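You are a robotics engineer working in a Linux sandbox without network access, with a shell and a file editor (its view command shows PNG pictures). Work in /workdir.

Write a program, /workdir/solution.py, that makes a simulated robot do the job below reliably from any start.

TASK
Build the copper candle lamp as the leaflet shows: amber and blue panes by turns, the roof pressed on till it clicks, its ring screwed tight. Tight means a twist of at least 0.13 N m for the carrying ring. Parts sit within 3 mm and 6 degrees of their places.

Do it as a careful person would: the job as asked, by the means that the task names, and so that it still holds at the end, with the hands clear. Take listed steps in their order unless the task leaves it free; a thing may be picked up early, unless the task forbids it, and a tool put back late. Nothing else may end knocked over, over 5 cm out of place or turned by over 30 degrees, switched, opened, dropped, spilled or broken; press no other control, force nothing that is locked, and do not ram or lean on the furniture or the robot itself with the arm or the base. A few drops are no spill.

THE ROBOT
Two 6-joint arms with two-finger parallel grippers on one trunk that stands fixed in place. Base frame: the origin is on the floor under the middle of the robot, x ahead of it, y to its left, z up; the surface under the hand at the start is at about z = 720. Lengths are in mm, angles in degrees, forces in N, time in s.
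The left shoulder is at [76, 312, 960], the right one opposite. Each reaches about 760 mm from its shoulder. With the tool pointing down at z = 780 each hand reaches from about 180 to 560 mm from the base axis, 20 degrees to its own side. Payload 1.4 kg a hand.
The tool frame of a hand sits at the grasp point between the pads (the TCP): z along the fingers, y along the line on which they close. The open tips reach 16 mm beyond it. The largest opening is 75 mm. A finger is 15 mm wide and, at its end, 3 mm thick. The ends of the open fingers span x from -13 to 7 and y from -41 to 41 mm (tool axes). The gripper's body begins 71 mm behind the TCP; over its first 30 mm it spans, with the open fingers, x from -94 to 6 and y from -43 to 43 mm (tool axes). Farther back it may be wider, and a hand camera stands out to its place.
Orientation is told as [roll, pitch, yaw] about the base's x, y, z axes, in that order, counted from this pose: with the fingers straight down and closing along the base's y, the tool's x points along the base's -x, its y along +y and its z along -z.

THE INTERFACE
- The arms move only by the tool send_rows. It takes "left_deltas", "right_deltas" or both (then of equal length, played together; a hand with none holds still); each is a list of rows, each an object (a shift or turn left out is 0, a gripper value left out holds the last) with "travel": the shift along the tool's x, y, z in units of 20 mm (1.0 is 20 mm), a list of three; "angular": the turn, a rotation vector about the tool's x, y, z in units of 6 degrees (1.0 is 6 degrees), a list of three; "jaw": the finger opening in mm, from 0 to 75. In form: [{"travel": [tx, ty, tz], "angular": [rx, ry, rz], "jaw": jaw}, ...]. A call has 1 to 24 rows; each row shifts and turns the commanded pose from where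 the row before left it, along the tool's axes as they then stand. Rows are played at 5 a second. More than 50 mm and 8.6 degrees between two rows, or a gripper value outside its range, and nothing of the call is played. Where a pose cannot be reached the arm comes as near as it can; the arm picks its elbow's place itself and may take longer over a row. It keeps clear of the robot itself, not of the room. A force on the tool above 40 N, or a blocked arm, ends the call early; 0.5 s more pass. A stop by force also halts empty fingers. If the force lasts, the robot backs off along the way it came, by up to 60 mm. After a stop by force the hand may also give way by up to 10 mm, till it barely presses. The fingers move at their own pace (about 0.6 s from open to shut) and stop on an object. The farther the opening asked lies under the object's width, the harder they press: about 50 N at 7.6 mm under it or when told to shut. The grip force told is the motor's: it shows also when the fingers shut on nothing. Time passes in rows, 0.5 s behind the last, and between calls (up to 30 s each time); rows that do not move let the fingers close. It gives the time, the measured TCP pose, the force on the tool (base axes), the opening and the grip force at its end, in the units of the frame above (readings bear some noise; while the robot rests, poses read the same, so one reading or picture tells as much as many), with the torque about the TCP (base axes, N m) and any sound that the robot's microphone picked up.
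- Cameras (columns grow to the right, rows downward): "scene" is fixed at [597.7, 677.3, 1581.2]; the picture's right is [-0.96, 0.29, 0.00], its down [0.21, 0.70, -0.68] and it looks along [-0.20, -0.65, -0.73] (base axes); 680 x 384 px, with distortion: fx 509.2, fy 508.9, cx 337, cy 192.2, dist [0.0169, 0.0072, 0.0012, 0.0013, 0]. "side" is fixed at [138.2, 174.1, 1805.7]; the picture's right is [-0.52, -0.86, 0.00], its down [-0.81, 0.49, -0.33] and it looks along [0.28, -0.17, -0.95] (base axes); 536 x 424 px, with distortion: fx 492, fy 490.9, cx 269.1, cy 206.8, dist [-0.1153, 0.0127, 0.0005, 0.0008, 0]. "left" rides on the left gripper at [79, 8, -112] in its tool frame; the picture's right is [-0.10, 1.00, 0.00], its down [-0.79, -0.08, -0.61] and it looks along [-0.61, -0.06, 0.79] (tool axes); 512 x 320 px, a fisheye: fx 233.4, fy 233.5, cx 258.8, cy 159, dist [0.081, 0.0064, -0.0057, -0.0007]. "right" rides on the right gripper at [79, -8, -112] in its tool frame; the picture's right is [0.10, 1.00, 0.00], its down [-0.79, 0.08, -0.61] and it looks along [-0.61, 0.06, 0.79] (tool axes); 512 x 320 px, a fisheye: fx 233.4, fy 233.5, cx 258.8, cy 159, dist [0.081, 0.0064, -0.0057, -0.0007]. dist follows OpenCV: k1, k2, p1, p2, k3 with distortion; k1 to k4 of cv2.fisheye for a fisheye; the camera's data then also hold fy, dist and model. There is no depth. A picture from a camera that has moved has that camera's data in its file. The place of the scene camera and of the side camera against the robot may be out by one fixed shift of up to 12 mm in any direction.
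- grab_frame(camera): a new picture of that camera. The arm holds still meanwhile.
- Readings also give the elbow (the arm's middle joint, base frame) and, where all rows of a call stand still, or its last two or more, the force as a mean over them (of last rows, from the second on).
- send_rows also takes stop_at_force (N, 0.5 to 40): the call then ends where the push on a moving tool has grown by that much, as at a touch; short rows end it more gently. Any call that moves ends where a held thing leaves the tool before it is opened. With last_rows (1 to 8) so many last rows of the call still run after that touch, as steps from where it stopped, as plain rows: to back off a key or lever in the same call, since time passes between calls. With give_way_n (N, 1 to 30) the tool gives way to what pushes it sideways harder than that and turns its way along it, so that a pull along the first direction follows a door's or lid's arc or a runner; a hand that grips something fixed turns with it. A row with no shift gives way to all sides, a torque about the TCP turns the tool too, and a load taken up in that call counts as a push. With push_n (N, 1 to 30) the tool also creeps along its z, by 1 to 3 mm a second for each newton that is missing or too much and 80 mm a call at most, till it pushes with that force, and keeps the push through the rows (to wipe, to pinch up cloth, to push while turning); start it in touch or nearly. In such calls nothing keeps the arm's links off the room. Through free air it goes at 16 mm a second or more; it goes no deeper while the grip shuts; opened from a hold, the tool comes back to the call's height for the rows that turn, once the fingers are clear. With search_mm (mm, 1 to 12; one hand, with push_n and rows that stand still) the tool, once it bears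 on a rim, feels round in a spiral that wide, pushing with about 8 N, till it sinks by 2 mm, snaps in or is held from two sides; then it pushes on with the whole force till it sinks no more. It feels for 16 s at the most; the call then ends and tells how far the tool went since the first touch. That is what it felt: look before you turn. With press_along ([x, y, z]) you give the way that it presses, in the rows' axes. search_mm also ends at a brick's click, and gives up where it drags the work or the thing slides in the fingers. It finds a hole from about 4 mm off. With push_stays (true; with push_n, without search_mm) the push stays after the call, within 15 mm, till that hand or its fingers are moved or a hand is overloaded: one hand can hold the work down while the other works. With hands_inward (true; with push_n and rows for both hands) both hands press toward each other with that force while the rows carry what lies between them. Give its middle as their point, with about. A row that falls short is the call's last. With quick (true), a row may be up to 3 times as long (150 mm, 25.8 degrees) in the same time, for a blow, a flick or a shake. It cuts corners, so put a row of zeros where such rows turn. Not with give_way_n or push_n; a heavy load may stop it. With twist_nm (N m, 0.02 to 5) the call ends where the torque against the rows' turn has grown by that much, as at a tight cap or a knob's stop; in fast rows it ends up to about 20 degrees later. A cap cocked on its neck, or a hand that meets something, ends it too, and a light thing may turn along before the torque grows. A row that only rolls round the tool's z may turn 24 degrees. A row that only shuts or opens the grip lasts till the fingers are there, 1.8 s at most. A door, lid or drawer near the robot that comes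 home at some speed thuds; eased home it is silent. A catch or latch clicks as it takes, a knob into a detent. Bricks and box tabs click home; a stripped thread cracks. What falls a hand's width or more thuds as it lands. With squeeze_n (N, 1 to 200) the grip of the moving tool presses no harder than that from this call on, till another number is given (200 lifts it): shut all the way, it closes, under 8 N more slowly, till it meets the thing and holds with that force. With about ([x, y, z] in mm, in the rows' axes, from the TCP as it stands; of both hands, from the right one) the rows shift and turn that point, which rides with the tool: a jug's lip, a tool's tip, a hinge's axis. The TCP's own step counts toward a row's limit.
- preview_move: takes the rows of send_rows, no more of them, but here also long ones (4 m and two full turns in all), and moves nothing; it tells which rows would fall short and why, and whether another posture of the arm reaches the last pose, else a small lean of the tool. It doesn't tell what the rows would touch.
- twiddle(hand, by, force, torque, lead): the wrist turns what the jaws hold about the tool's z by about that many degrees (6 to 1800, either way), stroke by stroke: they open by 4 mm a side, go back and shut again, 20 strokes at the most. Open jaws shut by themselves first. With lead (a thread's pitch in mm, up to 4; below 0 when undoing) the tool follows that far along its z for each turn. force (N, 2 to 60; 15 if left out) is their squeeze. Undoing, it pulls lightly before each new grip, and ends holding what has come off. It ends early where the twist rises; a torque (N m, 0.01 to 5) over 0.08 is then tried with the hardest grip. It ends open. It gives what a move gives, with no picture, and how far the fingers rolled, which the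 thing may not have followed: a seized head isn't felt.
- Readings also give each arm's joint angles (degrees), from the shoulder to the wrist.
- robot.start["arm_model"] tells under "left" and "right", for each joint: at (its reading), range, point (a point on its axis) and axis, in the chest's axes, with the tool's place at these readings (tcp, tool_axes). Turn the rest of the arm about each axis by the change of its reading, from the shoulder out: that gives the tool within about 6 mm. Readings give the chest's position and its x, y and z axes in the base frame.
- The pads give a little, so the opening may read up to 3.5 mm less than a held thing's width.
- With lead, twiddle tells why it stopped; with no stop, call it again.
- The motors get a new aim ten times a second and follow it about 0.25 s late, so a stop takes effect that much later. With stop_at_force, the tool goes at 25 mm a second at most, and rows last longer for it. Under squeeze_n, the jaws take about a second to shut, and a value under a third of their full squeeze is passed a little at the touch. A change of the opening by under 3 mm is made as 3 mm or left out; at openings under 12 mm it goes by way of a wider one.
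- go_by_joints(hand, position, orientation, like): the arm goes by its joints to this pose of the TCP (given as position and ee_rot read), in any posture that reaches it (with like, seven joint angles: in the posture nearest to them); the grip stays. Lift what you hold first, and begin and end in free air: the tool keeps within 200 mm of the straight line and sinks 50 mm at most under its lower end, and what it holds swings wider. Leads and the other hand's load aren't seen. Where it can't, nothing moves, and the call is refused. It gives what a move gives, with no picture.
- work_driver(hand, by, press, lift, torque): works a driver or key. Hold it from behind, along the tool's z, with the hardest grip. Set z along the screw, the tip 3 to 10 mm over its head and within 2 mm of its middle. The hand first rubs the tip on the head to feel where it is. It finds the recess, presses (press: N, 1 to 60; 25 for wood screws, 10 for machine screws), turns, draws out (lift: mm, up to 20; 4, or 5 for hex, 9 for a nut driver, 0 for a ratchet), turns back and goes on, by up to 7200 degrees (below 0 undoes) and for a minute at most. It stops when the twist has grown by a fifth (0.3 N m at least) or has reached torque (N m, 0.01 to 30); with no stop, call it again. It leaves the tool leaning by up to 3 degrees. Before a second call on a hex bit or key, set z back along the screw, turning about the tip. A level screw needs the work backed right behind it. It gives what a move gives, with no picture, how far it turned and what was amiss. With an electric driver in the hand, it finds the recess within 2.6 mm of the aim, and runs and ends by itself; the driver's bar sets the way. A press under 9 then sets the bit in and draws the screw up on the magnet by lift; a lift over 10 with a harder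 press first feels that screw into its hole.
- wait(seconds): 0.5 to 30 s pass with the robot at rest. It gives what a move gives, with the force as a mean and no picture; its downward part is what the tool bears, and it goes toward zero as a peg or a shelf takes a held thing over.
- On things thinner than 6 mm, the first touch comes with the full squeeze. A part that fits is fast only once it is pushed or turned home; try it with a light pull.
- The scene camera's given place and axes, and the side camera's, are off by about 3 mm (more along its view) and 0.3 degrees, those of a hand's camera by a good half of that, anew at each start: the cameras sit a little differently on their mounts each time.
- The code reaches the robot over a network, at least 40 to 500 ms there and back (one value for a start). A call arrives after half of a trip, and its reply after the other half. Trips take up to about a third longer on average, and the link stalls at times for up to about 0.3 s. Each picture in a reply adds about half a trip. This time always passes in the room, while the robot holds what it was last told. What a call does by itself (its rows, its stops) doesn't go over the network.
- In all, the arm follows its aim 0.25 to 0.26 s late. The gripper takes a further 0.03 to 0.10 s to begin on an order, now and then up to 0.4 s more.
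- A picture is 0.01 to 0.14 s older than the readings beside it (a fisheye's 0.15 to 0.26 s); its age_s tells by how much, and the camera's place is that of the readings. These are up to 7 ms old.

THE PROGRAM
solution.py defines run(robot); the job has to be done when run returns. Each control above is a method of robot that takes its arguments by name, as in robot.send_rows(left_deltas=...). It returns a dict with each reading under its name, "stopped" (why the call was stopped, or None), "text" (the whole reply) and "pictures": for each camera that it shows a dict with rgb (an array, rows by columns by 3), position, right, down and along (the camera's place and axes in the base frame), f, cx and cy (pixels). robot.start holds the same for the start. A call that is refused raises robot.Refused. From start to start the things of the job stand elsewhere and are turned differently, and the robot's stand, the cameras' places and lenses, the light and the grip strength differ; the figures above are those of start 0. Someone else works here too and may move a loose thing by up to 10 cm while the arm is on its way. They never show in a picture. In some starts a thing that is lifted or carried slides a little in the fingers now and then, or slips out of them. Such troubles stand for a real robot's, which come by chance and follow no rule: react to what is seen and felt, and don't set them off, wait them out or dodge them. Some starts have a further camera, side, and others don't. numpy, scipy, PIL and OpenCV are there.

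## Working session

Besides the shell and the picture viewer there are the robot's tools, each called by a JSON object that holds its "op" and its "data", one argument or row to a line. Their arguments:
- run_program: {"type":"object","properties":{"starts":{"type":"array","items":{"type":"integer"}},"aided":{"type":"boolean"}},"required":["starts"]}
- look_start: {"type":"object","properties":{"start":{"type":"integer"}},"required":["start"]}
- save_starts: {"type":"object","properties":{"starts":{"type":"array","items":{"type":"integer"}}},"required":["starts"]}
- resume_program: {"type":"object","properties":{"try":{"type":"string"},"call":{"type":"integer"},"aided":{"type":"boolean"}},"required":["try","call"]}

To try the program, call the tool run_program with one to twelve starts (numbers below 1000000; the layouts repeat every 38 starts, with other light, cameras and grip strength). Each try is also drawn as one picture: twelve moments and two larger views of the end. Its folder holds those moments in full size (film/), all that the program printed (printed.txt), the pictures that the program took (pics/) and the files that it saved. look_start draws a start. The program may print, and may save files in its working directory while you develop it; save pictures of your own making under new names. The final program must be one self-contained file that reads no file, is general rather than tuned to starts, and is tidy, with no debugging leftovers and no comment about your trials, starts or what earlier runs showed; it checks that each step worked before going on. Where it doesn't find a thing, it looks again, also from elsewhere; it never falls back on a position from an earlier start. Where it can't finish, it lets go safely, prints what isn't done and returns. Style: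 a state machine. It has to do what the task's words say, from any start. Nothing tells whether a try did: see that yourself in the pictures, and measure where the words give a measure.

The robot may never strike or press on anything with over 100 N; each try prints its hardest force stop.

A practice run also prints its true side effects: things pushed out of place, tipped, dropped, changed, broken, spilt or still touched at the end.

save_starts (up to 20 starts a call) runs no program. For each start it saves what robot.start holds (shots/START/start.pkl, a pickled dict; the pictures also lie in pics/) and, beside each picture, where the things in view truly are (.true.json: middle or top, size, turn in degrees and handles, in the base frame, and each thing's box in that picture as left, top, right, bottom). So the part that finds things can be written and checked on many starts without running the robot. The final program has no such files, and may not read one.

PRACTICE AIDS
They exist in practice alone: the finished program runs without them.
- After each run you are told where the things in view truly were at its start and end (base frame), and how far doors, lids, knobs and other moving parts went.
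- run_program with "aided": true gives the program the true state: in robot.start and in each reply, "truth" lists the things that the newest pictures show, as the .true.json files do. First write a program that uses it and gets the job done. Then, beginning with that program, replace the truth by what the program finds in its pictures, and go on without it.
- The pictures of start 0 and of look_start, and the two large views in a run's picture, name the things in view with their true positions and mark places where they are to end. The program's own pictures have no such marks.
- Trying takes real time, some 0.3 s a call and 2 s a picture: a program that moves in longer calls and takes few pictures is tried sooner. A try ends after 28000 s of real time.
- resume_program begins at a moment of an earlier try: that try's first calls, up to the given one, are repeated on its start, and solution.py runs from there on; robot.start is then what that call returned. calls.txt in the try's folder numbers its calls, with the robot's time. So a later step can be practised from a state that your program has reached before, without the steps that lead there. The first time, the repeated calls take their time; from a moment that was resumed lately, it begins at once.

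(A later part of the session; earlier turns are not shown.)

```bash
cd /workdir; mkdir -p tmp; python3 -c "
import cv2, numpy as np
ims=[]
for s in [1,4,5,6,8,12]:
    ims.append(cv2.imread(f'shots/{s}/pics/000_scene.png'))
cv2.imwrite('tmp/m.png', np.vstack([np.hstack(ims[i:i+2]) for i in (0,2,4)]))
im=cv2.imread('shots/0/pics/000_side.png')
cv2.imwrite('tmp/leaf.png', cv2.resize(im[0:180,80:320],None,fx=5,fy=5,interpolation=cv2.INTER_CUBIC))
"; grep -h -o '{"name": "\(pane rack\|candle lamp leaflet\)[^}]*}' shots/*/pics/*.true.json | sort -u | head -40
```

```text
{"name": "candle lamp leaflet", "centre": [663.0, -58.0, 853.0], "size": [420.0, 193.0, 265.0], "yaw": -91.0, "tilt": 0, "foot_top_z": [720.0, 985.0], "box": [-15, 119, 182, 311]}
{"name": "candle lamp leaflet", "centre": [663.0, -58.0, 853.0], "size": [420.0, 193.0, 265.0], "yaw": -91.0, "tilt": 0, "foot_top_z": [720.0, 985.0], "box": [107, 175, 364, 343]}
{"name": "candle lamp leaflet", "centre": [663.0, -58.0, 853.0], "size": [420.0, 193.0, 265.0], "yaw": -91.0, "tilt": 0, "foot_top_z": [720.0, 985.0], "box": [108, 106, 244, 335]}
{"name": "candle lamp leaflet", "centre": [663.0, -58.0, 853.0], "size": [420.0, 193.0, 265.0], "yaw": -91.0, "tilt": 0, "foot_top_z": [720.0, 985.0], "box": [84, 171, 277, 322]}
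{"name": "candle lamp leaflet", "centre": [711.0, -61.0, 853.0], "size": [420.0, 193.0, 265.0], "yaw": -89.0, "tilt": 0, "foot_top_z": [720.0, 985.0], "box": [-7, 85, 233, 388]}
{"name": "candle lamp leaflet", "centre": [711.0, -61.0, 853.0], "size": [420.0, 193.0, 265.0], "yaw": -89.0, "tilt": 0, "foot_top_z": [720.0, 985.0], "box": [128, 190, 362, 343]}
{"name": "candle lamp leaflet", "centre": [711.0, -61.0, 853.0], "size": [420.0, 193.0, 265.0], "yaw": -89.0, "tilt": 0, "foot_top_z": [720.0, 985.0], "box": [310, 52, 496, 256]}
{"name": "candle lamp leaflet", "centre": [711.0, -61.0, 853.0], "size": [420.0, 193.0, 265.0], "yaw": -89.0, "tilt": 0, "foot_top_z": [720.0, 985.0], "box": [79, 191, 266, 340]}
{"name": "pane rack", "centre": [329.0, 195.0, 732.0], "size": [170.0, 140.0, 24.0], "yaw": -101.0, "tilt": 0, "foot_top_z": [720.0, 744.0], "box": [233, 11, 364, 114]}
{"name": "pane rack", "centre": [329.0, 195.0, 732.0], "size": [170.0, 140.0, 24.0], "yaw": -101.0, "tilt": 0, "foot_top_z": [720.0, 744.0], "box": [316, 238, 397, 319]}
{"name": "pane rack", "centre": [329.0, 195.0, 732.0], "size": [170.0, 140.0, 24.0], "yaw": -101.0, "tilt": 0, "foot_top_z": [720.0, 744.0], "box": [361, 39, 481, 155]}
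{"name": "pane rack", "centre": [329.0, 195.0, 732.0], "size": [170.0, 140.0, 24.0], "yaw": -101.0, "tilt": 0, "foot_top_z": [720.0, 744.0], "box": [87, 303, 252, 402]}
{"name": "pane rack", "centre": [384.0, 285.0, 732.0], "size": [170.0, 140.0, 24.0], "yaw": -91.0, "tilt": 0, "foot_top_z": [720.0, 744.0], "box": [126, 269, 274, 386]}
{"name": "pane rack", "centre": [384.0, 285.0, 732.0], "size": [170.0, 140.0, 24.0], "yaw": -91.0, "tilt": 0, "foot_top_z": [720.0, 744.0], "box": [146, 29, 278, 133]}
{"name": "pane rack", "centre": [384.0, 285.0, 732.0], "size": [170.0, 140.0, 24.0], "yaw": -91.0, "tilt": 0, "foot_top_z": [720.0, 744.0], "box": [305, 140, 390, 227]}
{"name": "pane rack", "centre": [384.0, 285.0, 732.0], "size": [170.0, 140.0, 24.0], "yaw": -91.0, "tilt": 0, "foot_top_z": [720.0, 744.0], "box": [383, 92, 483, 169]}
{"name": "pane rack", "centre": [428.0, 177.0, 732.0], "size": [170.0, 140.0, 24.0], "yaw": -104.0, "tilt": 0, "foot_top_z": [720.0, 744.0], "box": [191, 66, 310, 161]}
{"name": "pane rack", "centre": [428.0, 177.0, 732.0], "size": [170.0, 140.0, 24.0], "yaw": -104.0, "tilt": 0, "foot_top_z": [720.0, 744.0], "box": [200, 236, 276, 274]}
{"name": "pane rack", "centre": [428.0, 177.0, 732.0], "size": [170.0, 140.0, 24.0], "yaw": -104.0, "tilt": 0, "foot_top_z": [720.0, 744.0], "box": [276, 277, 391, 386]}
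{"name": "pane rack", "centre": [428.0, 177.0, 732.0], "size": [170.0, 140.0, 24.0], "yaw": -104.0, "tilt": 0, "foot_top_z": [720.0, 744.0], "box": [333, 80, 447, 179]}
{"name": "pane rack", "centre": [436.0, 296.0, 732.0], "size": [170.0, 140.0, 24.0], "yaw": -118.0, "tilt": 0, "foot_top_z": [720.0, 744.0], "box": [138, 117, 222, 191]}
{"name": "pane rack", "centre": [436.0, 296.0, 732.0], "size": [170.0, 140.0, 24.0], "yaw": -118.0, "tilt": 0, "foot_top_z": [720.0, 744.0], "box": [152, 218, 227, 282]}
{"name": "pane rack", "centre": [436.0, 296.0, 732.0], "size": [170.0, 140.0, 24.0], "yaw": -118.0, "tilt": 0, "foot_top_z": [720.0, 744.0], "box": [314, 251, 391, 324]}
{"name": "pane rack", "centre": [436.0, 296.0, 732.0], "size": [170.0, 140.0, 24.0], "yaw": -118.0, "tilt": 0, "foot_top_z": [720.0, 744.0], "box": [349, 100, 435, 183]}
{"name": "pane rack", "centre": [450.0, 332.0, 732.0], "size": [170.0, 140.0, 24.0], "yaw": -101.0, "tilt": 0, "foot_top_z": [720.0, 744.0], "box": [153, 250, 299, 372]}
{"name": "pane rack", "centre": [450.0, 332.0, 732.0], "size": [170.0, 140.0, 24.0], "yaw": -101.0, "tilt": 0, "foot_top_z": [720.0, 744.0], "box": [240, 122, 340, 190]}
{"name": "pane rack", "centre": [450.0, 332.0, 732.0], "size": [170.0, 140.0, 24.0], "yaw": -101.0, "tilt": 0, "foot_top_z": [720.0, 744.0], "box": [277, 251, 366, 338]}
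{"name": "pane rack", "centre": [450.0, 332.0, 732.0], "size": [170.0, 140.0, 24.0], "yaw": -101.0, "tilt": 0, "foot_top_z": [720.0, 744.0], "box": [367, 134, 457, 212]}
{"name": "pane rack", "centre": [452.0, 165.0, 732.0], "size": [170.0, 140.0, 24.0], "yaw": -77.0, "tilt": 0, "foot_top_z": [720.0, 744.0], "box": [205, 93, 316, 179]}
{"name": "pane rack", "centre": [452.0, 165.0, 732.0], "size": [170.0, 140.0, 24.0], "yaw": -77.0, "tilt": 0, "foot_top_z": [720.0, 744.0], "box": [218, 130, 301, 203]}
{"name": "pane rack", "centre": [452.0, 165.0, 732.0], "size": [170.0, 140.0, 24.0], "yaw": -77.0, "tilt": 0, "foot_top_z": [720.0, 744.0], "box": [261, 236, 402, 376]}
{"name": "pane rack", "centre": [452.0, 165.0, 732.0], "size": [170.0, 140.0, 24.0], "yaw": -77.0, "tilt": 0, "foot_top_z": [720.0, 744.0], "box": [346, 118, 442, 189]}
{"name": "pane rack", "centre": [478.0, 217.0, 732.0], "size": [170.0, 140.0, 24.0], "yaw": -95.0, "tilt": 0, "foot_top_z": [720.0, 744.0], "box": [187, 109, 297, 184]}
{"name": "pane rack", "centre": [478.0, 217.0, 732.0], "size": [170.0, 140.0, 24.0], "yaw": -95.0, "tilt": 0, "foot_top_z": [720.0, 744.0], "box": [205, 226, 294, 266]}
{"name": "pane rack", "centre": [478.0, 217.0, 732.0], "size": [170.0, 140.0, 24.0], "yaw": -95.0, "tilt": 0, "foot_top_z": [720.0, 744.0], "box": [278, 252, 385, 370]}
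{"name": "pane rack", "centre": [478.0, 217.0, 732.0], "size": [170.0, 140.0, 24.0], "yaw": -95.0, "tilt": 0, "foot_top_z": [720.0, 744.0], "box": [336, 140, 410, 201]}
{"name": "pane rack", "centre": [518.0, 224.0, 732.0], "size": [170.0, 140.0, 24.0], "yaw": -98.0, "tilt": 0, "foot_top_z": [720.0, 744.0], "box": [216, 113, 303, 176]}
{"name": "pane rack", "centre": [518.0, 224.0, 732.0], "size": [170.0, 140.0, 24.0], "yaw": -98.0, "tilt": 0, "foot_top_z": [720.0, 744.0], "box": [216, 281, 322, 386]}
{"name": "pane rack", "centre": [518.0, 224.0, 732.0], "size": [170.0, 140.0, 24.0], "yaw": -98.0, "tilt": 0, "foot_top_z": [720.0, 744.0], "box": [246, 156, 298, 200]}
{"name": "pane rack", "centre": [518.0, 224.0, 732.0], "size": [170.0, 140.0, 24.0], "yaw": -98.0, "tilt": 0, "foot_top_z": [720.0, 744.0], "box": [443, 172, 504, 224]}
```

View /workdir/tmp/m.png

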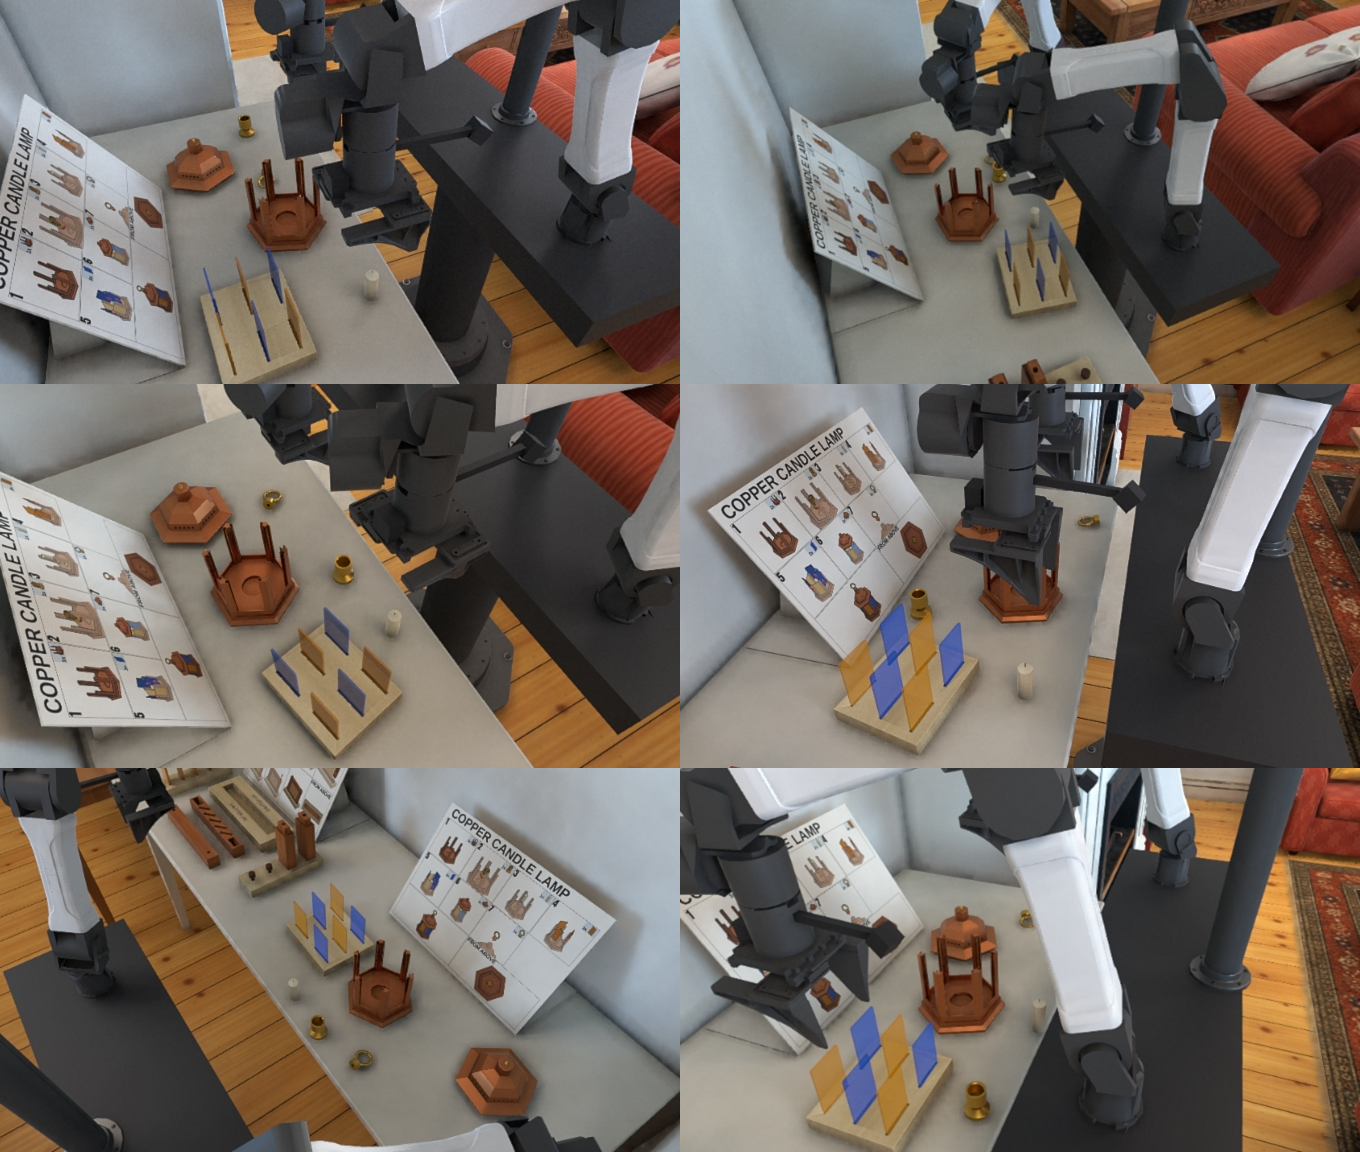

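View /workdir/tmp/leaf.png

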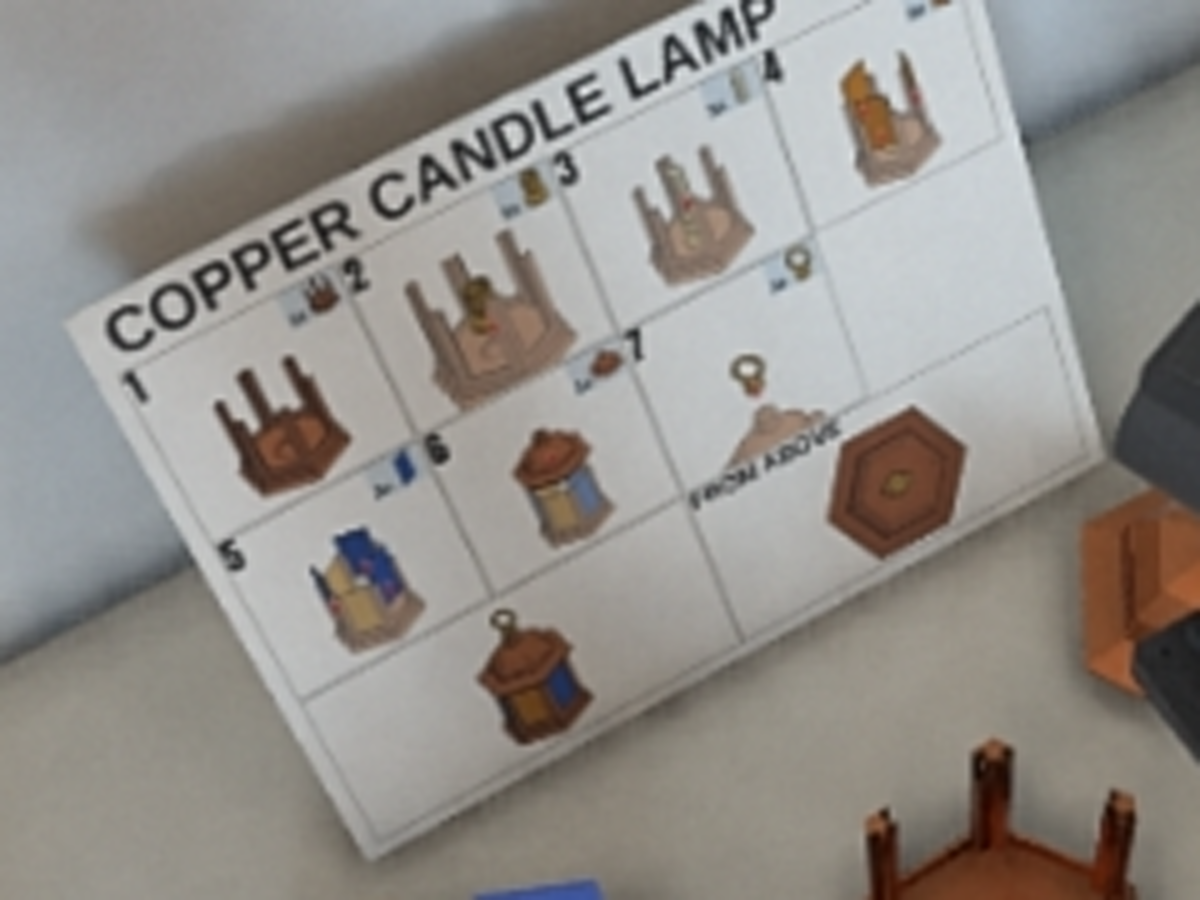

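```bash
cd /workdir; cat > solution.py <<'EOF'
import os, sys, pickle, time
import numpy as np
from scipy.spatial.transform import Rotation as Rot
R0=np.diag([-1.,1,-1])
def rot(e): return Rot.from_euler('xyz',e,degrees=True).as_matrix()@R0
def run(robot):
    print(os.getcwd(), os.listdir('.'), os.path.exists('/workdir/shots'), os.cpu_count())
    print([m for m in dir(robot) if not m.startswith('_')])
    s=robot.start
    print(s.keys())
    print(s.get('truth'))
    cmd={h:[np.array(s[h+'_position']),rot(s[h+'_ee_rot'])] for h in ('left','right')}
    log=[]
    def move(h,p,e,jaw=None,**kw):
        p0,Ra=cmd[h]; Rb=rot(e); p=np.array(p,float)
        rv=Rot.from_matrix(Ra.T@Rb).as_rotvec(degrees=True)
        n=int(max(1,np.ceil(np.linalg.norm(p-p0)/30),np.ceil(np.linalg.norm(rv)/7)))
        rows=[];R=Ra
        for i in range(n):
            r={'travel':list(R.T@(p-p0)/n/20),'angular':list(rv/n/6)}
            if jaw is not None: r['jaw']=jaw
            rows.append(r); R=R@Rot.from_rotvec(rv/n,degrees=True).as_matrix()
        for i in range(0,n,24):
            o=robot.send_rows(**{h+'_deltas':rows[i:i+24]},**kw)
        cmd[h]=[p,Rb]
        print('cmd',h,p,e,'->',o[h+'_position'],o[h+'_ee_rot'],o[h+'_force'],o['stopped'],list(o['pictures']),o['clock'])
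        return o
    def grab(c):
        o=robot.grab_frame(camera=c); log.append(o); return o
    o=move('right',[400,-100,950],[0,0,0]); print(o['text']); print(o.keys())
    o=grab('right'); print(o['text']); print(o.keys())
    move('right',[460,-56,920],[0,0,0]); grab('right')
    move('right',[460,-56,870],[0,0,0]); grab('right')
    move('right',[420,-56,870],[0,0,0]); grab('right')
    move('right',[500,-56,870],[0,0,0]); grab('right')
    move('right',[500,-56,870],[0,25,0]); grab('right')
    move('right',[460,-56,880],[0,0,60]); grab('right')
    move('right',[460,-56,880],[0,0,-60]); grab('right')
    move('right',[460,-56,950],[0,0,0])
    move('right',[600,-60,950],[0,-10,0]); grab('right')
    move('right',[600,20,950],[0,-10,0]); grab('right')
    move('right',[600,-140,950],[0,-10,0]); grab('right')
    move('right',[572,-253,900],[0,0,0]); grab('right')
    move('right',[572,-253,840],[0,0,0]); grab('right')
    move('right',[540,-253,840],[0,0,0]); grab('right')
    move('right',[440,-229,840],[0,0,0]); grab('right')
    move('right',[440,-229,790],[0,0,0]); grab('right')
    move('right',[460,-386,830],[0,0,0]); grab('right')
    move('right',[460,-386,765],[0,0,0]); grab('right')
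    move('right',[460,-386,765],[0,0,60]); grab('right')
    move('right',[460,-386,765],[0,0,-60]); grab('right')
    move('right',[400,-300,950],[0,0,0],jaw=0); grab('right'); grab('scene'); grab('side')
    move('left',[520,180,950],[0,0,0]); grab('left')
    move('left',[520,180,880],[0,0,-23]); grab('left')
    move('left',[370,97,880],[0,0,-23]); grab('left')
    move('left',[370,97,810],[0,0,-23]); grab('left')
    pickle.dump(log,open('log.pkl','wb'))
EOF
```

```text
(no output)
```

{"op": "run_program", "data": {
  "starts": [0],
  "aided": true
}}

```text
start 0: the program ran to its end; ended at 55 s after 53 calls; force stops 0; side effects: none; picture: runs/003_start0/film.png
truly, at the start (base frame, mm): copper frame middle [460.0, -56.0, 780.0], turned -146.0 degrees; candle holder middle [440.0, -229.0, 743.0], turned 93.0 degrees; short candle middle [370.0, 97.0, 750.0], turned 65.0 degrees; amber pane middle [509.0, 236.0, 777.0], turned -113.0 degrees; blue pane middle [474.0, 157.0, 777.0], turned -113.0 degrees; amber pane middle [520.0, 137.0, 777.0], turned -113.0 degrees; blue pane middle [554.0, 216.0, 777.0], turned -113.0 degrees; amber pane middle [600.0, 196.0, 777.0], turned -113.0 degrees; blue pane middle [566.0, 117.0, 777.0], turned -113.0 degrees; copper roof middle [572.0, -253.0, 765.0], turned -90.0 degrees; carrying ring middle [460.0, -386.0, 728.0], turned 161.0 degrees; button peg middle [440.0, 440.0, 748.0], turned 180.0 degrees; button peg middle [490.0, 440.0, 748.0], turned 180.0 degrees; cedar rail middle [545.0, 440.0, 801.0], turned -90.0 degrees; drilled stile middle [390.0, 700.0, 738.0], turned -90.0 degrees; rail rack middle [525.0, 440.0, 733.0], turned -90.0 degrees
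truly, at the end (base frame, mm): copper frame middle [460.0, -56.0, 780.0], turned -146.0 degrees; candle holder middle [437.0, -234.0, 743.0], turned 89.0 degrees; short candle middle [370.0, 97.0, 750.0], turned 65.0 degrees; amber pane middle [509.0, 236.0, 777.0], turned -113.0 degrees; blue pane middle [474.0, 157.0, 777.0], turned -113.0 degrees; amber pane middle [520.0, 137.0, 777.0], turned -113.0 degrees; blue pane middle [554.0, 216.0, 777.0], turned -113.0 degrees; amber pane middle [600.0, 196.0, 777.0], turned -113.0 degrees; blue pane middle [566.0, 117.0, 777.0], turned -113.0 degrees; copper roof middle [572.0, -253.0, 765.0], turned -90.0 degrees; carrying ring middle [460.0, -386.0, 728.0], turned 161.0 degrees; pane rack middle [537.0, 176.0, 732.0], turned -113.0 degrees; button peg middle [440.0, 440.0, 748.0], turned 180.0 degrees; button peg middle [490.0, 440.0, 748.0], turned 180.0 degrees; rail rack middle [525.0, 440.0, 733.0], turned -90.0 degrees; cedar rail middle [545.0, 440.0, 801.0], turned -90.0 degrees
ight [500. -56. 870.] [0, 0, 0] -> [472.2, -72.0, 881.4] [0.4, -0.4, -0.3] [-3.9, -2.3, -0.8] None [] 6.8
cmd right [500. -56. 870.] [0, 25, 0] -> [470.5, -72.8, 879.2] [0.1, 0.1, -0.3] [4.0, 1.7, -0.8] None [] 7.9
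cmd right [460. -56. 880.] [0, 0, 60] -> [429.2, -73.5, 870.6] [-21.6, -12.3, 62.1] [0.8, 0.0, 0.1] None [] 10.9
cmd right [460. -56. 880.] [0, 0, -60] -> [430.3, -74.2, 871.0] [21.8, -12.3, -62.2] [3.5, 2.1, 0.2] None [] 15.4
cmd right [460. -56. 950.] [0, 0, 0] -> [400.7, -73.0, 935.4] [0.7, -25.1, -0.7] [0.0, -1.4, -1.1] None [] 18.2
cmd right [600. -60. 950.] [0, -10, 0] -> [527.1, -78.1, 996.0] [1.1, -35.1, -0.9] [-5.0, -1.8, -2.4] None [] 19.9
cmd right [600.  20. 950.] [0, -10, 0] -> [525.8, -2.0, 997.0] [0.8, -35.3, 0.1] [-0.7, -0.9, 1.1] None [] 21.5
cmd right [ 600. -140.  950.] [0, -10, 0] -> [525.9, -162.6, 992.6] [0.2, -34.7, -0.4] [3.5, 1.7, 0.4] None [] 23.7
cmd right [ 572. -253.  900.] [0, 0, 0] -> [523.6, -275.6, 937.9] [0.2, -25.5, -0.2] [-1.6, 0.4, 0.0] None [] 25.6
cmd right [ 572. -253.  840.] [0, 0, 0] -> [546.2, -276.0, 884.2] [0.2, -25.0, -0.2] [-4.7, 0.7, -1.0] None [] 26.9
cmd right [ 540. -253.  840.] [0, 0, 0] -> [518.4, -275.4, 868.3] [0.1, -24.8, 0.0] [3.9, 0.6, 0.2] None [] 28.3
cmd right [ 440. -229.  840.] [0, 0, 0] -> [427.4, -250.6, 826.4] [0.4, -24.9, 0.4] [3.4, 1.0, -1.7] None [] 30.0
cmd right [ 440. -229.  790.] [0, 0, 0] -> [448.0, -249.2, 780.8] [0.4, -24.9, 0.2] [-3.9, -0.2, 0.5] None [] 31.4
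cmd right [ 460. -386.  830.] [0, 0, 0] -> [450.8, -407.8, 823.6] [0.2, -25.4, -0.5] [-2.6, 1.3, -0.4] None [] 33.5
cmd right [ 460. -386.  765.] [0, 0, 0] -> [476.0, -406.3, 767.7] [0.4, -25.0, 0.1] [-3.1, 0.3, 0.5] None [] 35.1
cmd right [ 460. -386.  765.] [0, 0, 60] -> [477.6, -406.5, 764.8] [-21.6, -12.7, 61.9] [2.5, -1.0, -2.4] None [] 38.1
cmd right [ 460. -386.  765.] [0, 0, -60] -> [477.7, -407.3, 764.6] [21.9, -12.0, -62.0] [0.4, -0.6, -0.1] None [] 42.7
cmd right [ 400. -300.  950.] [0, 0, 0] -> [346.5, -321.1, 909.1] [0.7, -25.5, -0.5] [2.1, -1.4, 0.8] None [] 45.5
cmd left [520. 180. 950.] [0, 0, 0] -> [494.4, 254.2, 946.0] [-0.5, -4.2, -0.1] [2.9, -0.8, -0.4] None [] 49.4
cmd left [520. 180. 880.] [0, 0, -23] -> [476.6, 255.6, 877.6] [0.2, -0.1, -22.6] [3.3, -0.5, 0.6] None [] 51.2
cmd left [370.  97. 880.] [0, 0, -23] -> [326.0, 172.7, 876.3] [0.0, 0.1, -23.2] [3.4, -1.3, 0.5] None [] 53.3
cmd left [370.  97. 810.] [0, 0, -23] -> [327.5, 169.5, 808.7] [0.0, -0.4, -23.2] [-0.8, 1.0, 0.7] None [] 54.8
```

```bash
cd /workdir; ls runs/003_start0 runs/003_start0/*/ | head -100 | tr '\n' ' '; head -c 7000 runs/003_start0/printed.txt; head -20 runs/003_start0/calls.txt
```

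```text
runs/003_start0: calls.txt film film.png log.pkl pics printed.txt solution.py  runs/003_start0/film/: 00_0s.png 01_5s.png 02_11s.png 03_18s.png 04_24s.png 05_30s.png 06_30s.png 07_35s.png 08_43s.png 09_46s.png 10_51s.png 11_55s.png  runs/003_start0/pics/: 000_left.json 000_left.png 000_right.json 000_right.png 000_scene.json 000_scene.png 000_side.json 000_side.png 002_right.json 002_right.png 004_right.json 004_right.png 006_right.json 006_right.png 009_right.json 009_right.png 011_right.json 011_right.png 013_right.json 013_right.png 016_right.json 016_right.png 018_right.json 018_right.png 022_right.json 022_right.png 024_right.json 024_right.png 027_right.json 027_right.png 029_right.json 029_right.png 031_right.json 031_right.png 033_right.json 033_right.png 036_right.json 036_right.png 038_right.json 038_right.png 040_right.json 040_right.png 043_right.json 043_right.png 045_right.json 045_right.png 048_right.json 048_right.png 050_right.json 050_right.png 051_scene.json 051_scene.png 052_side.json 052_side.png 054_left.json 054_left.png 057_left.json 057_left.png 059_left.json 059_left.png 061_left.json 061_left.png /workdir/runs/003_start0 ['.link', 'solution.py', 'printed.txt', 'pics'] True 2
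['Refused', 'start']
dict_keys(['stopped', 'text', 'clock', 'left_position', 'left_ee_rot', 'left_force', 'left_ft_torque', 'left_opening', 'left_grasp_force', 'left_joint angles', 'left_elbow', 'right_position', 'right_ee_rot', 'right_force', 'right_ft_torque', 'right_opening', 'right_grasp_force', 'right_joint angles', 'right_elbow', 'chest position', 'chest axes', 'truth', 'pictures', 'arm_model'])
[{'name': 'copper frame', 'centre': [460.0, -56.0, 780.0], 'size': [157.0, 136.0, 120.0], 'yaw': -146.0, 'tilt': 0, 'foot_top_z': [720.0, 840.0]}, {'name': 'candle holder', 'centre': [440.0, -229.0, 743.0], 'size': [38.0, 38.0, 46.0], 'yaw': 93.0, 'tilt': 0, 'foot_top_z': [720.0, 766.0]}, {'name': 'short candle', 'centre': [370.0, 97.0, 750.0], 'size': [22.0, 22.0, 61.0], 'yaw': 65.0, 'tilt': 0, 'foot_top_z': [720.0, 781.0]}, {'name': 'amber pane', 'centre': [509.0, 236.0, 777.0], 'size': [53.0, 3.0, 98.0], 'yaw': -113.0, 'tilt': 0, 'foot_top_z': [728.0, 826.0]}, {'name': 'blue pane', 'centre': [474.0, 157.0, 777.0], 'size': [53.0, 3.0, 98.0], 'yaw': -113.0, 'tilt': 0, 'foot_top_z': [728.0, 826.0]}, {'name': 'amber pane', 'centre': [520.0, 137.0, 777.0], 'size': [53.0, 3.0, 98.0], 'yaw': -113.0, 'tilt': 0, 'foot_top_z': [728.0, 826.0]}, {'name': 'blue pane', 'centre': [554.0, 216.0, 777.0], 'size': [53.0, 3.0, 98.0], 'yaw': -113.0, 'tilt': 0, 'foot_top_z': [728.0, 826.0]}, {'name': 'amber pane', 'centre': [600.0, 196.0, 777.0], 'size': [53.0, 3.0, 98.0], 'yaw': -113.0, 'tilt': 0, 'foot_top_z': [728.0, 826.0]}, {'name': 'blue pane', 'centre': [566.0, 117.0, 777.0], 'size': [53.0, 3.0, 98.0], 'yaw': -113.0, 'tilt': 0, 'foot_top_z': [728.0, 826.0]}, {'name': 'copper roof', 'centre': [572.0, -253.0, 765.0], 'size': [159.0, 138.0, 91.0], 'yaw': -90.0, 'tilt': 0, 'foot_top_z': [720.0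, 811.0]}, {'name': 'carrying ring', 'centre': [460.0, -386.0, 728.0], 'size': [39.0, 22.0, 50.0], 'yaw': 161.0, 'tilt': 102, 'foot_top_z': [712.0, 744.0]}, {'name': 'button peg', 'centre': [440.0, 440.0, 748.0], 'size': [18.0, 18.0, 41.0], 'yaw': 180.0, 'tilt': 0, 'foot_top_z': [728.0, 769.0]}, {'name': 'button peg', 'centre': [490.0, 440.0, 748.0], 'size': [18.0, 18.0, 41.0], 'yaw': 180.0, 'tilt': 0, 'foot_top_z': [728.0, 769.0]}, {'name': 'cedar rail', 'centre': [545.0, 440.0, 801.0], 'size': [48.0, 28.0, 146.0], 'yaw': -90.0, 'tilt': 0, 'foot_top_z': [728.0, 874.0]}, {'name': 'drilled stile', 'centre': [390.0, 700.0, 738.0], 'size': [270.0, 34.0, 36.0], 'yaw': -90.0, 'tilt': 0, 'foot_top_z': [720.0, 756.0]}, {'name': 'rail rack', 'centre': [525.0, 440.0, 733.0], 'size': [70.0, 220.0, 26.0], 'yaw': -90.0, 'tilt': 0, 'foot_top_z': [720.0, 746.0]}]
cmd right [ 400. -100.  950.] [0, 0, 0] -> [400.2, -99.8, 952.7] [0.3, -0.3, 0.2] [-4.4, -2.2, -1.3] None [] 1.2
clock: 1.2
left_position: [322.8, 533.9, 952.2]
left_ee_rot: [0.7, -0.1, 0.3]
left_force: [0.1, -0.8, 0.3]
left_ft_torque: [-0.01, -0.03, 0.01]
left_opening: 74.9
left_grasp_force: 0.1
left_joint angles: [-37.1, 25.0, 0.0, 80.2, 74.2, 90.6, -36.8]
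left_elbow: [165.0, 379.0, 1199.0]
right_position: [400.2, -99.8, 952.7]
right_ee_rot: [0.3, -0.3, 0.2]
right_force: [-4.4, -2.2, -1.3]
right_ft_torque: [0.03, 0.01, 0.02]
right_opening: 74.9
right_grasp_force: 0.2
right_joint angles: [27.5, 37.4, 0.0, 61.0, 81.2, 89.8, 27.3]
right_elbow: [220.1, -217.1, 1169.9]
right joints allow a turn about the tool's z of: [90.0, -150.0]
chest position: [0.1, 0.0, 959.9]
chest axes: [[1.0, 0.0, 0.0], [0.0, 1.0, 0.0], [0.0, 0.0, 1.0]]
dict_keys(['stopped', 'text', 'clock', 'left_position', 'left_ee_rot', 'left_force', 'left_ft_torque', 'left_opening', 'left_grasp_force', 'left_joint angles', 'left_elbow', 'right_position', 'right_ee_rot', 'right_force', 'right_ft_torque', 'right_opening', 'right_grasp_force', 'right_joint angles', 'right_elbow', "right joints allow a turn about the tool's z of", 'chest position', 'chest axes', 'truth', 'pictures'])
taken
dict_keys(['stopped', 'text', 'taken', 'truth', 'pictures'])
cmd right [460. -56. 920.] [0, 0, 0] -> [436.4, -72.2, 931.9] [0.4, -0.3, 0.2] [-5.1, -2.5, -1.7] None [] 2.6
cmd right [460. -56. 870.] [0, 0, 0] -> [434.8, -73.4, 879.5] [0.1, 0.2, 0.2] [5.0, 1.7, 0.7] None [] 3.9
cmd right [420. -56. 870.] [0, 0, 0] -> [395.1, -74.1, 879.6] [0.1, 0.2, 0.3] [3.6, 2.8, -0.5] None [] 5.3
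cmd right [500. -56. 870.] [0, 0, 0] -> [472.2, -72.0, 881.4] [0.4, -0.4, -0.3] [-3.9, -2.3, -0.8] None [] 6.8
cmd right [500. -56. 870.] [0, 25, 0] -> [470.5, -72.8, 879.2] [0.1, 0.1, -0.3] [4.0, 1.7, -0.8] None [] 7.9
cmd right [460. -56. 880.] [0, 0, 60] -> [429.2, -73.5, 870.6] [-21.6, -12.3, 62.1] [0.8, 0.0, 0.1] None [] 10.9
cmd right [460. -56. 880.] [0, 0, -60] -> [430.3, -74.2, 871.0] [21.8, -12.3, -62.2] [3.5, 2.1, 0.2] None [] 15.4
cmd right [460. -56. 950.] [0, 0, 0] -> [400.7, -73.0, 935.4] [0.7, -25.1, -0.7] [0.0, -1.4, -1.1] None [] 18.2
cmd right [600. -60. 950.] [0, -10, 0] -> [527.1, -78.1, 996.0] [1.1, -35.1, -0.9] [-5.0, -1.8, -2.4] None [] 19.9
cmd right [600.  20. 950.] [0, -10, 0] -> [525.8, -2.0, 997.0] [0.8, -35.3, 0.1] [-0.7, -0.9, 1.1] None [] 21.5
cmd right [ 600. -140.  950.] [0, -10, 0] -> [525.9, -162.6, 992.6] [0.2, -34.7, -0.4] [3.5, 1.7, 0.4] None [] 23.7
cmd right [ 572. -253.  900.] [0, 0, 0] -> [523.6, -275.6, 937.9] [0.2, -25.5, -0.2] [-1.6, 0.4, 0.0] None [] 25.6
cmd right [ 572. -253.  840.] [0, 0, 0] -> [546.2, -276.0, 884.2] [0.2, -25.0, -0.2] [-4.7, 0.7, -1.0] None [] 26.9
cmd right [ 540. -253.  840.] [0, 0, 0] -> [518.4, -275.4, 868.3] [0.1, -24.8, 0.0] [3.9, 0.6, 0.2] None [] 28.3
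cmd right [ 440. -229.  840.] [0, 0, 0] -> [427.4, -250.6, 826.4] [0.4, -24.9, 0.4] [3.4, 1.0, -1.7] None [] 30.0
cmd right [ 440. -229.  790.] [0, 0, 0] -> [448.0, -249.2, 780.8] [0.4, -24.9, 0.2] [-3.9, -0.2, 0.5] None [] 31.4
cmd right [ 460. -386.  830.] [0, 0, 0] -> [450.8, -407.8, 823.6] [0.2, -25.4, -0.5] [-2.6, 1.3, -0.4] None [] 33.5
cmd right [ 460. -386.  765.] [0, 0, 0] -> [476.0, -406.3, 767.7] [0.4, -25.0, 0.1] [-3.1, 0.3, 0.5] None [] 35.1
cmd right [ 460. -386.  765.] [0, 0, 60] -> [477.6, -406.5, 764.8] [-21.6, -12.7, 61.9] [2.5, -1.0, -2.4] None [] 38.1
cmd right [ 460. -386.  765.] [0, 0, -60] -> [477.7, -407.3, 764.6] [21.9, -12.0, -62.0] [0.4, -0.6, -0.1] None [] 42.7
cmd right [ 400. -300.  950.] [0, 0, 0] -> [346.5, -321.1, 909.1] [0.7, -25.5, -0.5] [2.1, -1.4, 0.8] None [] 45.5
cmd left [520. 180. 950.] [0, 0, 0] -> [494.4, 254.2, 946.0] [-0.5, -4.2, -0.1] [2.9, -0.8, -0.4] None [] 49.4
cmd left [520. 180. 880.] [0, 0, -23] -> [476.6, 255.6, 877.6] [0.2, -0.1, -22.6] [3.3, -0.5, 0.6] None [] 51.2
cmd left [370.  97. 880.] [0, 0, -23] -> [326.0, 172.7, 876.3] [0.0, 0.1, -23.2] [3.4, -1.3, 0.5] None [] 53.3
cmd left [370.  97. 810.] [0, 0, -23] -> [327.5, 169.5, 808.7] [0.0, -0.4, -23.2] [-0.8, 1.0, 0.7] None [] 54.8
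1 1.2 s send_rows
2 1.4 s grab_frame
3 2.6 s send_rows
4 2.8 s grab_frame
5 3.9 s send_rows
6 4.1 s grab_frame
7 5.3 s send_rows
8 5.5 s grab_frame
9 6.8 s send_rows
10 7.0 s grab_frame
11 7.9 s send_rows
12 8.1 s grab_frame
13 10.9 s send_rows
14 11.1 s grab_frame
15 15.4 s send_rows
16 15.6 s grab_frame
17 18.2 s send_rows
18 19.9 s send_rows
19 20.1 s grab_frame
20 21.5 s send_rows
```

```bash
cd /workdir; cat > mont.py <<'EOF'
import sys, cv2, numpy as np
def mont(files, out, cols=2, scale=1.5, crop=None):
    ims=[]
    for f in files:
        im=cv2.imread(f) if isinstance(f,str) else f
        if crop: im=im[crop[1]:crop[3],crop[0]:crop[2]]
        im=cv2.resize(im,None,fx=scale,fy=scale,interpolation=cv2.INTER_CUBIC)
        if isinstance(f,str): cv2.putText(im,f.split('/')[-1][:-4],(4,14),0,0.5,(0,255,0),1)
        ims.append(im)
    h=max(i.shape[0] for i in ims); w=max(i.shape[1] for i in ims)
    ims=[cv2.copyMakeBorder(i,0,h-i.shape[0],0,w-i.shape[1],0) for i in ims]
    while len(ims)%cols: ims.append(ims[0]*0)
    cv2.imwrite(out,np.vstack([np.hstack(ims[i:i+cols]) for i in range(0,len(ims),cols)]))
if __name__=='__main__':
    import glob
    d=sys.argv[1]; cols=int(sys.argv[2]); sc=float(sys.argv[3])
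    crop=None; a=sys.argv[4:]
    if ',' in a[0]: crop=[int(x) for x in a[0].split(',')]; a=a[1:]
    fs=[f for n in a for f in sorted(glob.glob(f'{d}/pics/{int(n):03d}_*.png'))]
    mont(fs,'/workdir/tmp/m.png',cols,sc,crop)
EOF
python3 mont.py runs/003_start0 2 1.5 6 11 16 24 33 38
```

```text
(no output)
```

View /workdir/tmp/m.png

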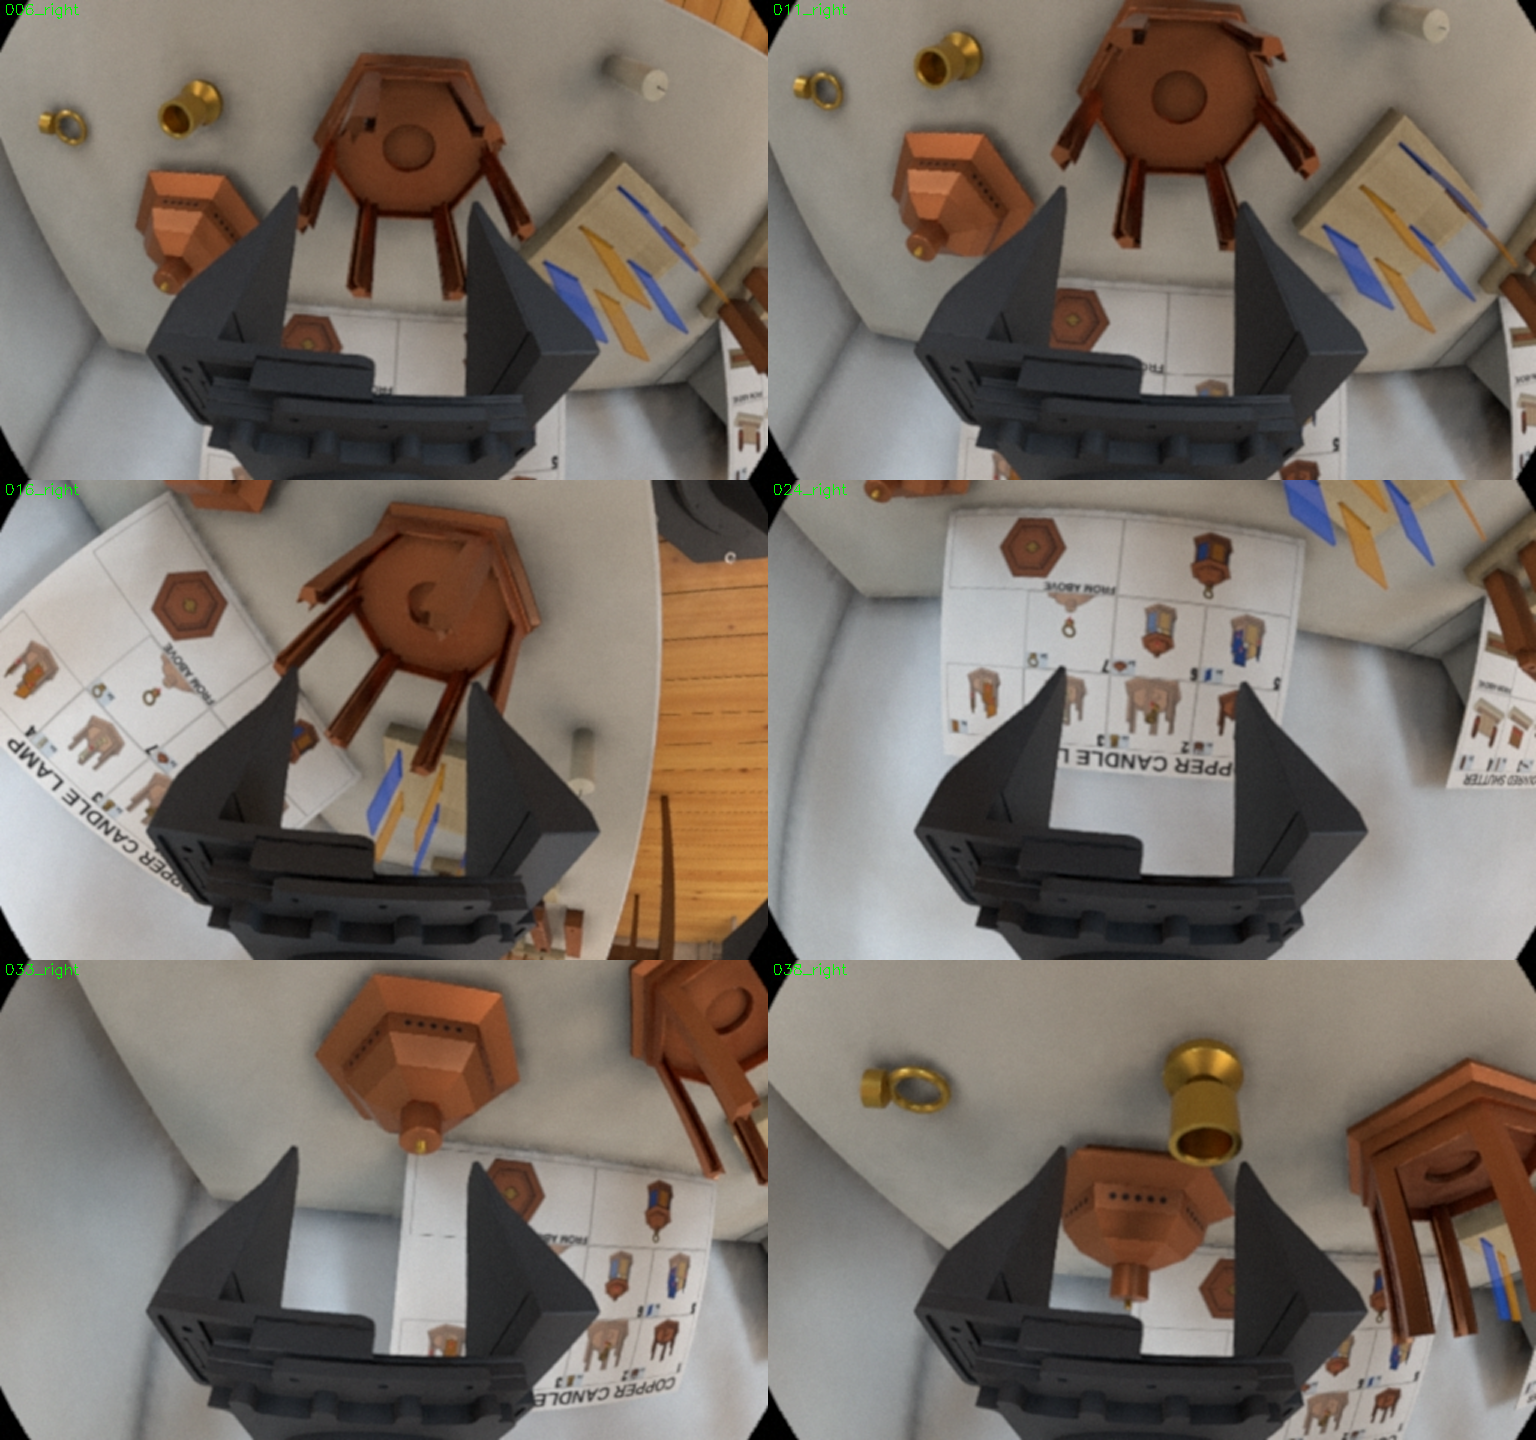

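```bash
cd /workdir; python3 -c "
from mont import *
d='runs/003_start0/pics/'
def c(f,x0,y0,x1,y1,s): return cv2.resize(cv2.imread(d+f)[y0:y1,x0:x1],None,fx=s,fy=s,interpolation=cv2.INTER_CUBIC)
a=c('006_right.png',190,25,370,205,4.2); b=c('011_right.png',185,0,375,175,4.2)
mont([a,b],'tmp/m.png',2,1)
"; python3 -c "
import sys; sys.path.insert(0,'/workdir')
from mont import *
d='/workdir/runs/003_start0/pics/'
mont([d+f for f in ['043_right.png','045_right.png','048_right.png','050_right.png','057_left.png','061_left.png']],'/workdir/tmp/m2.png',3,1.0)"
```

```text
(no output)
```

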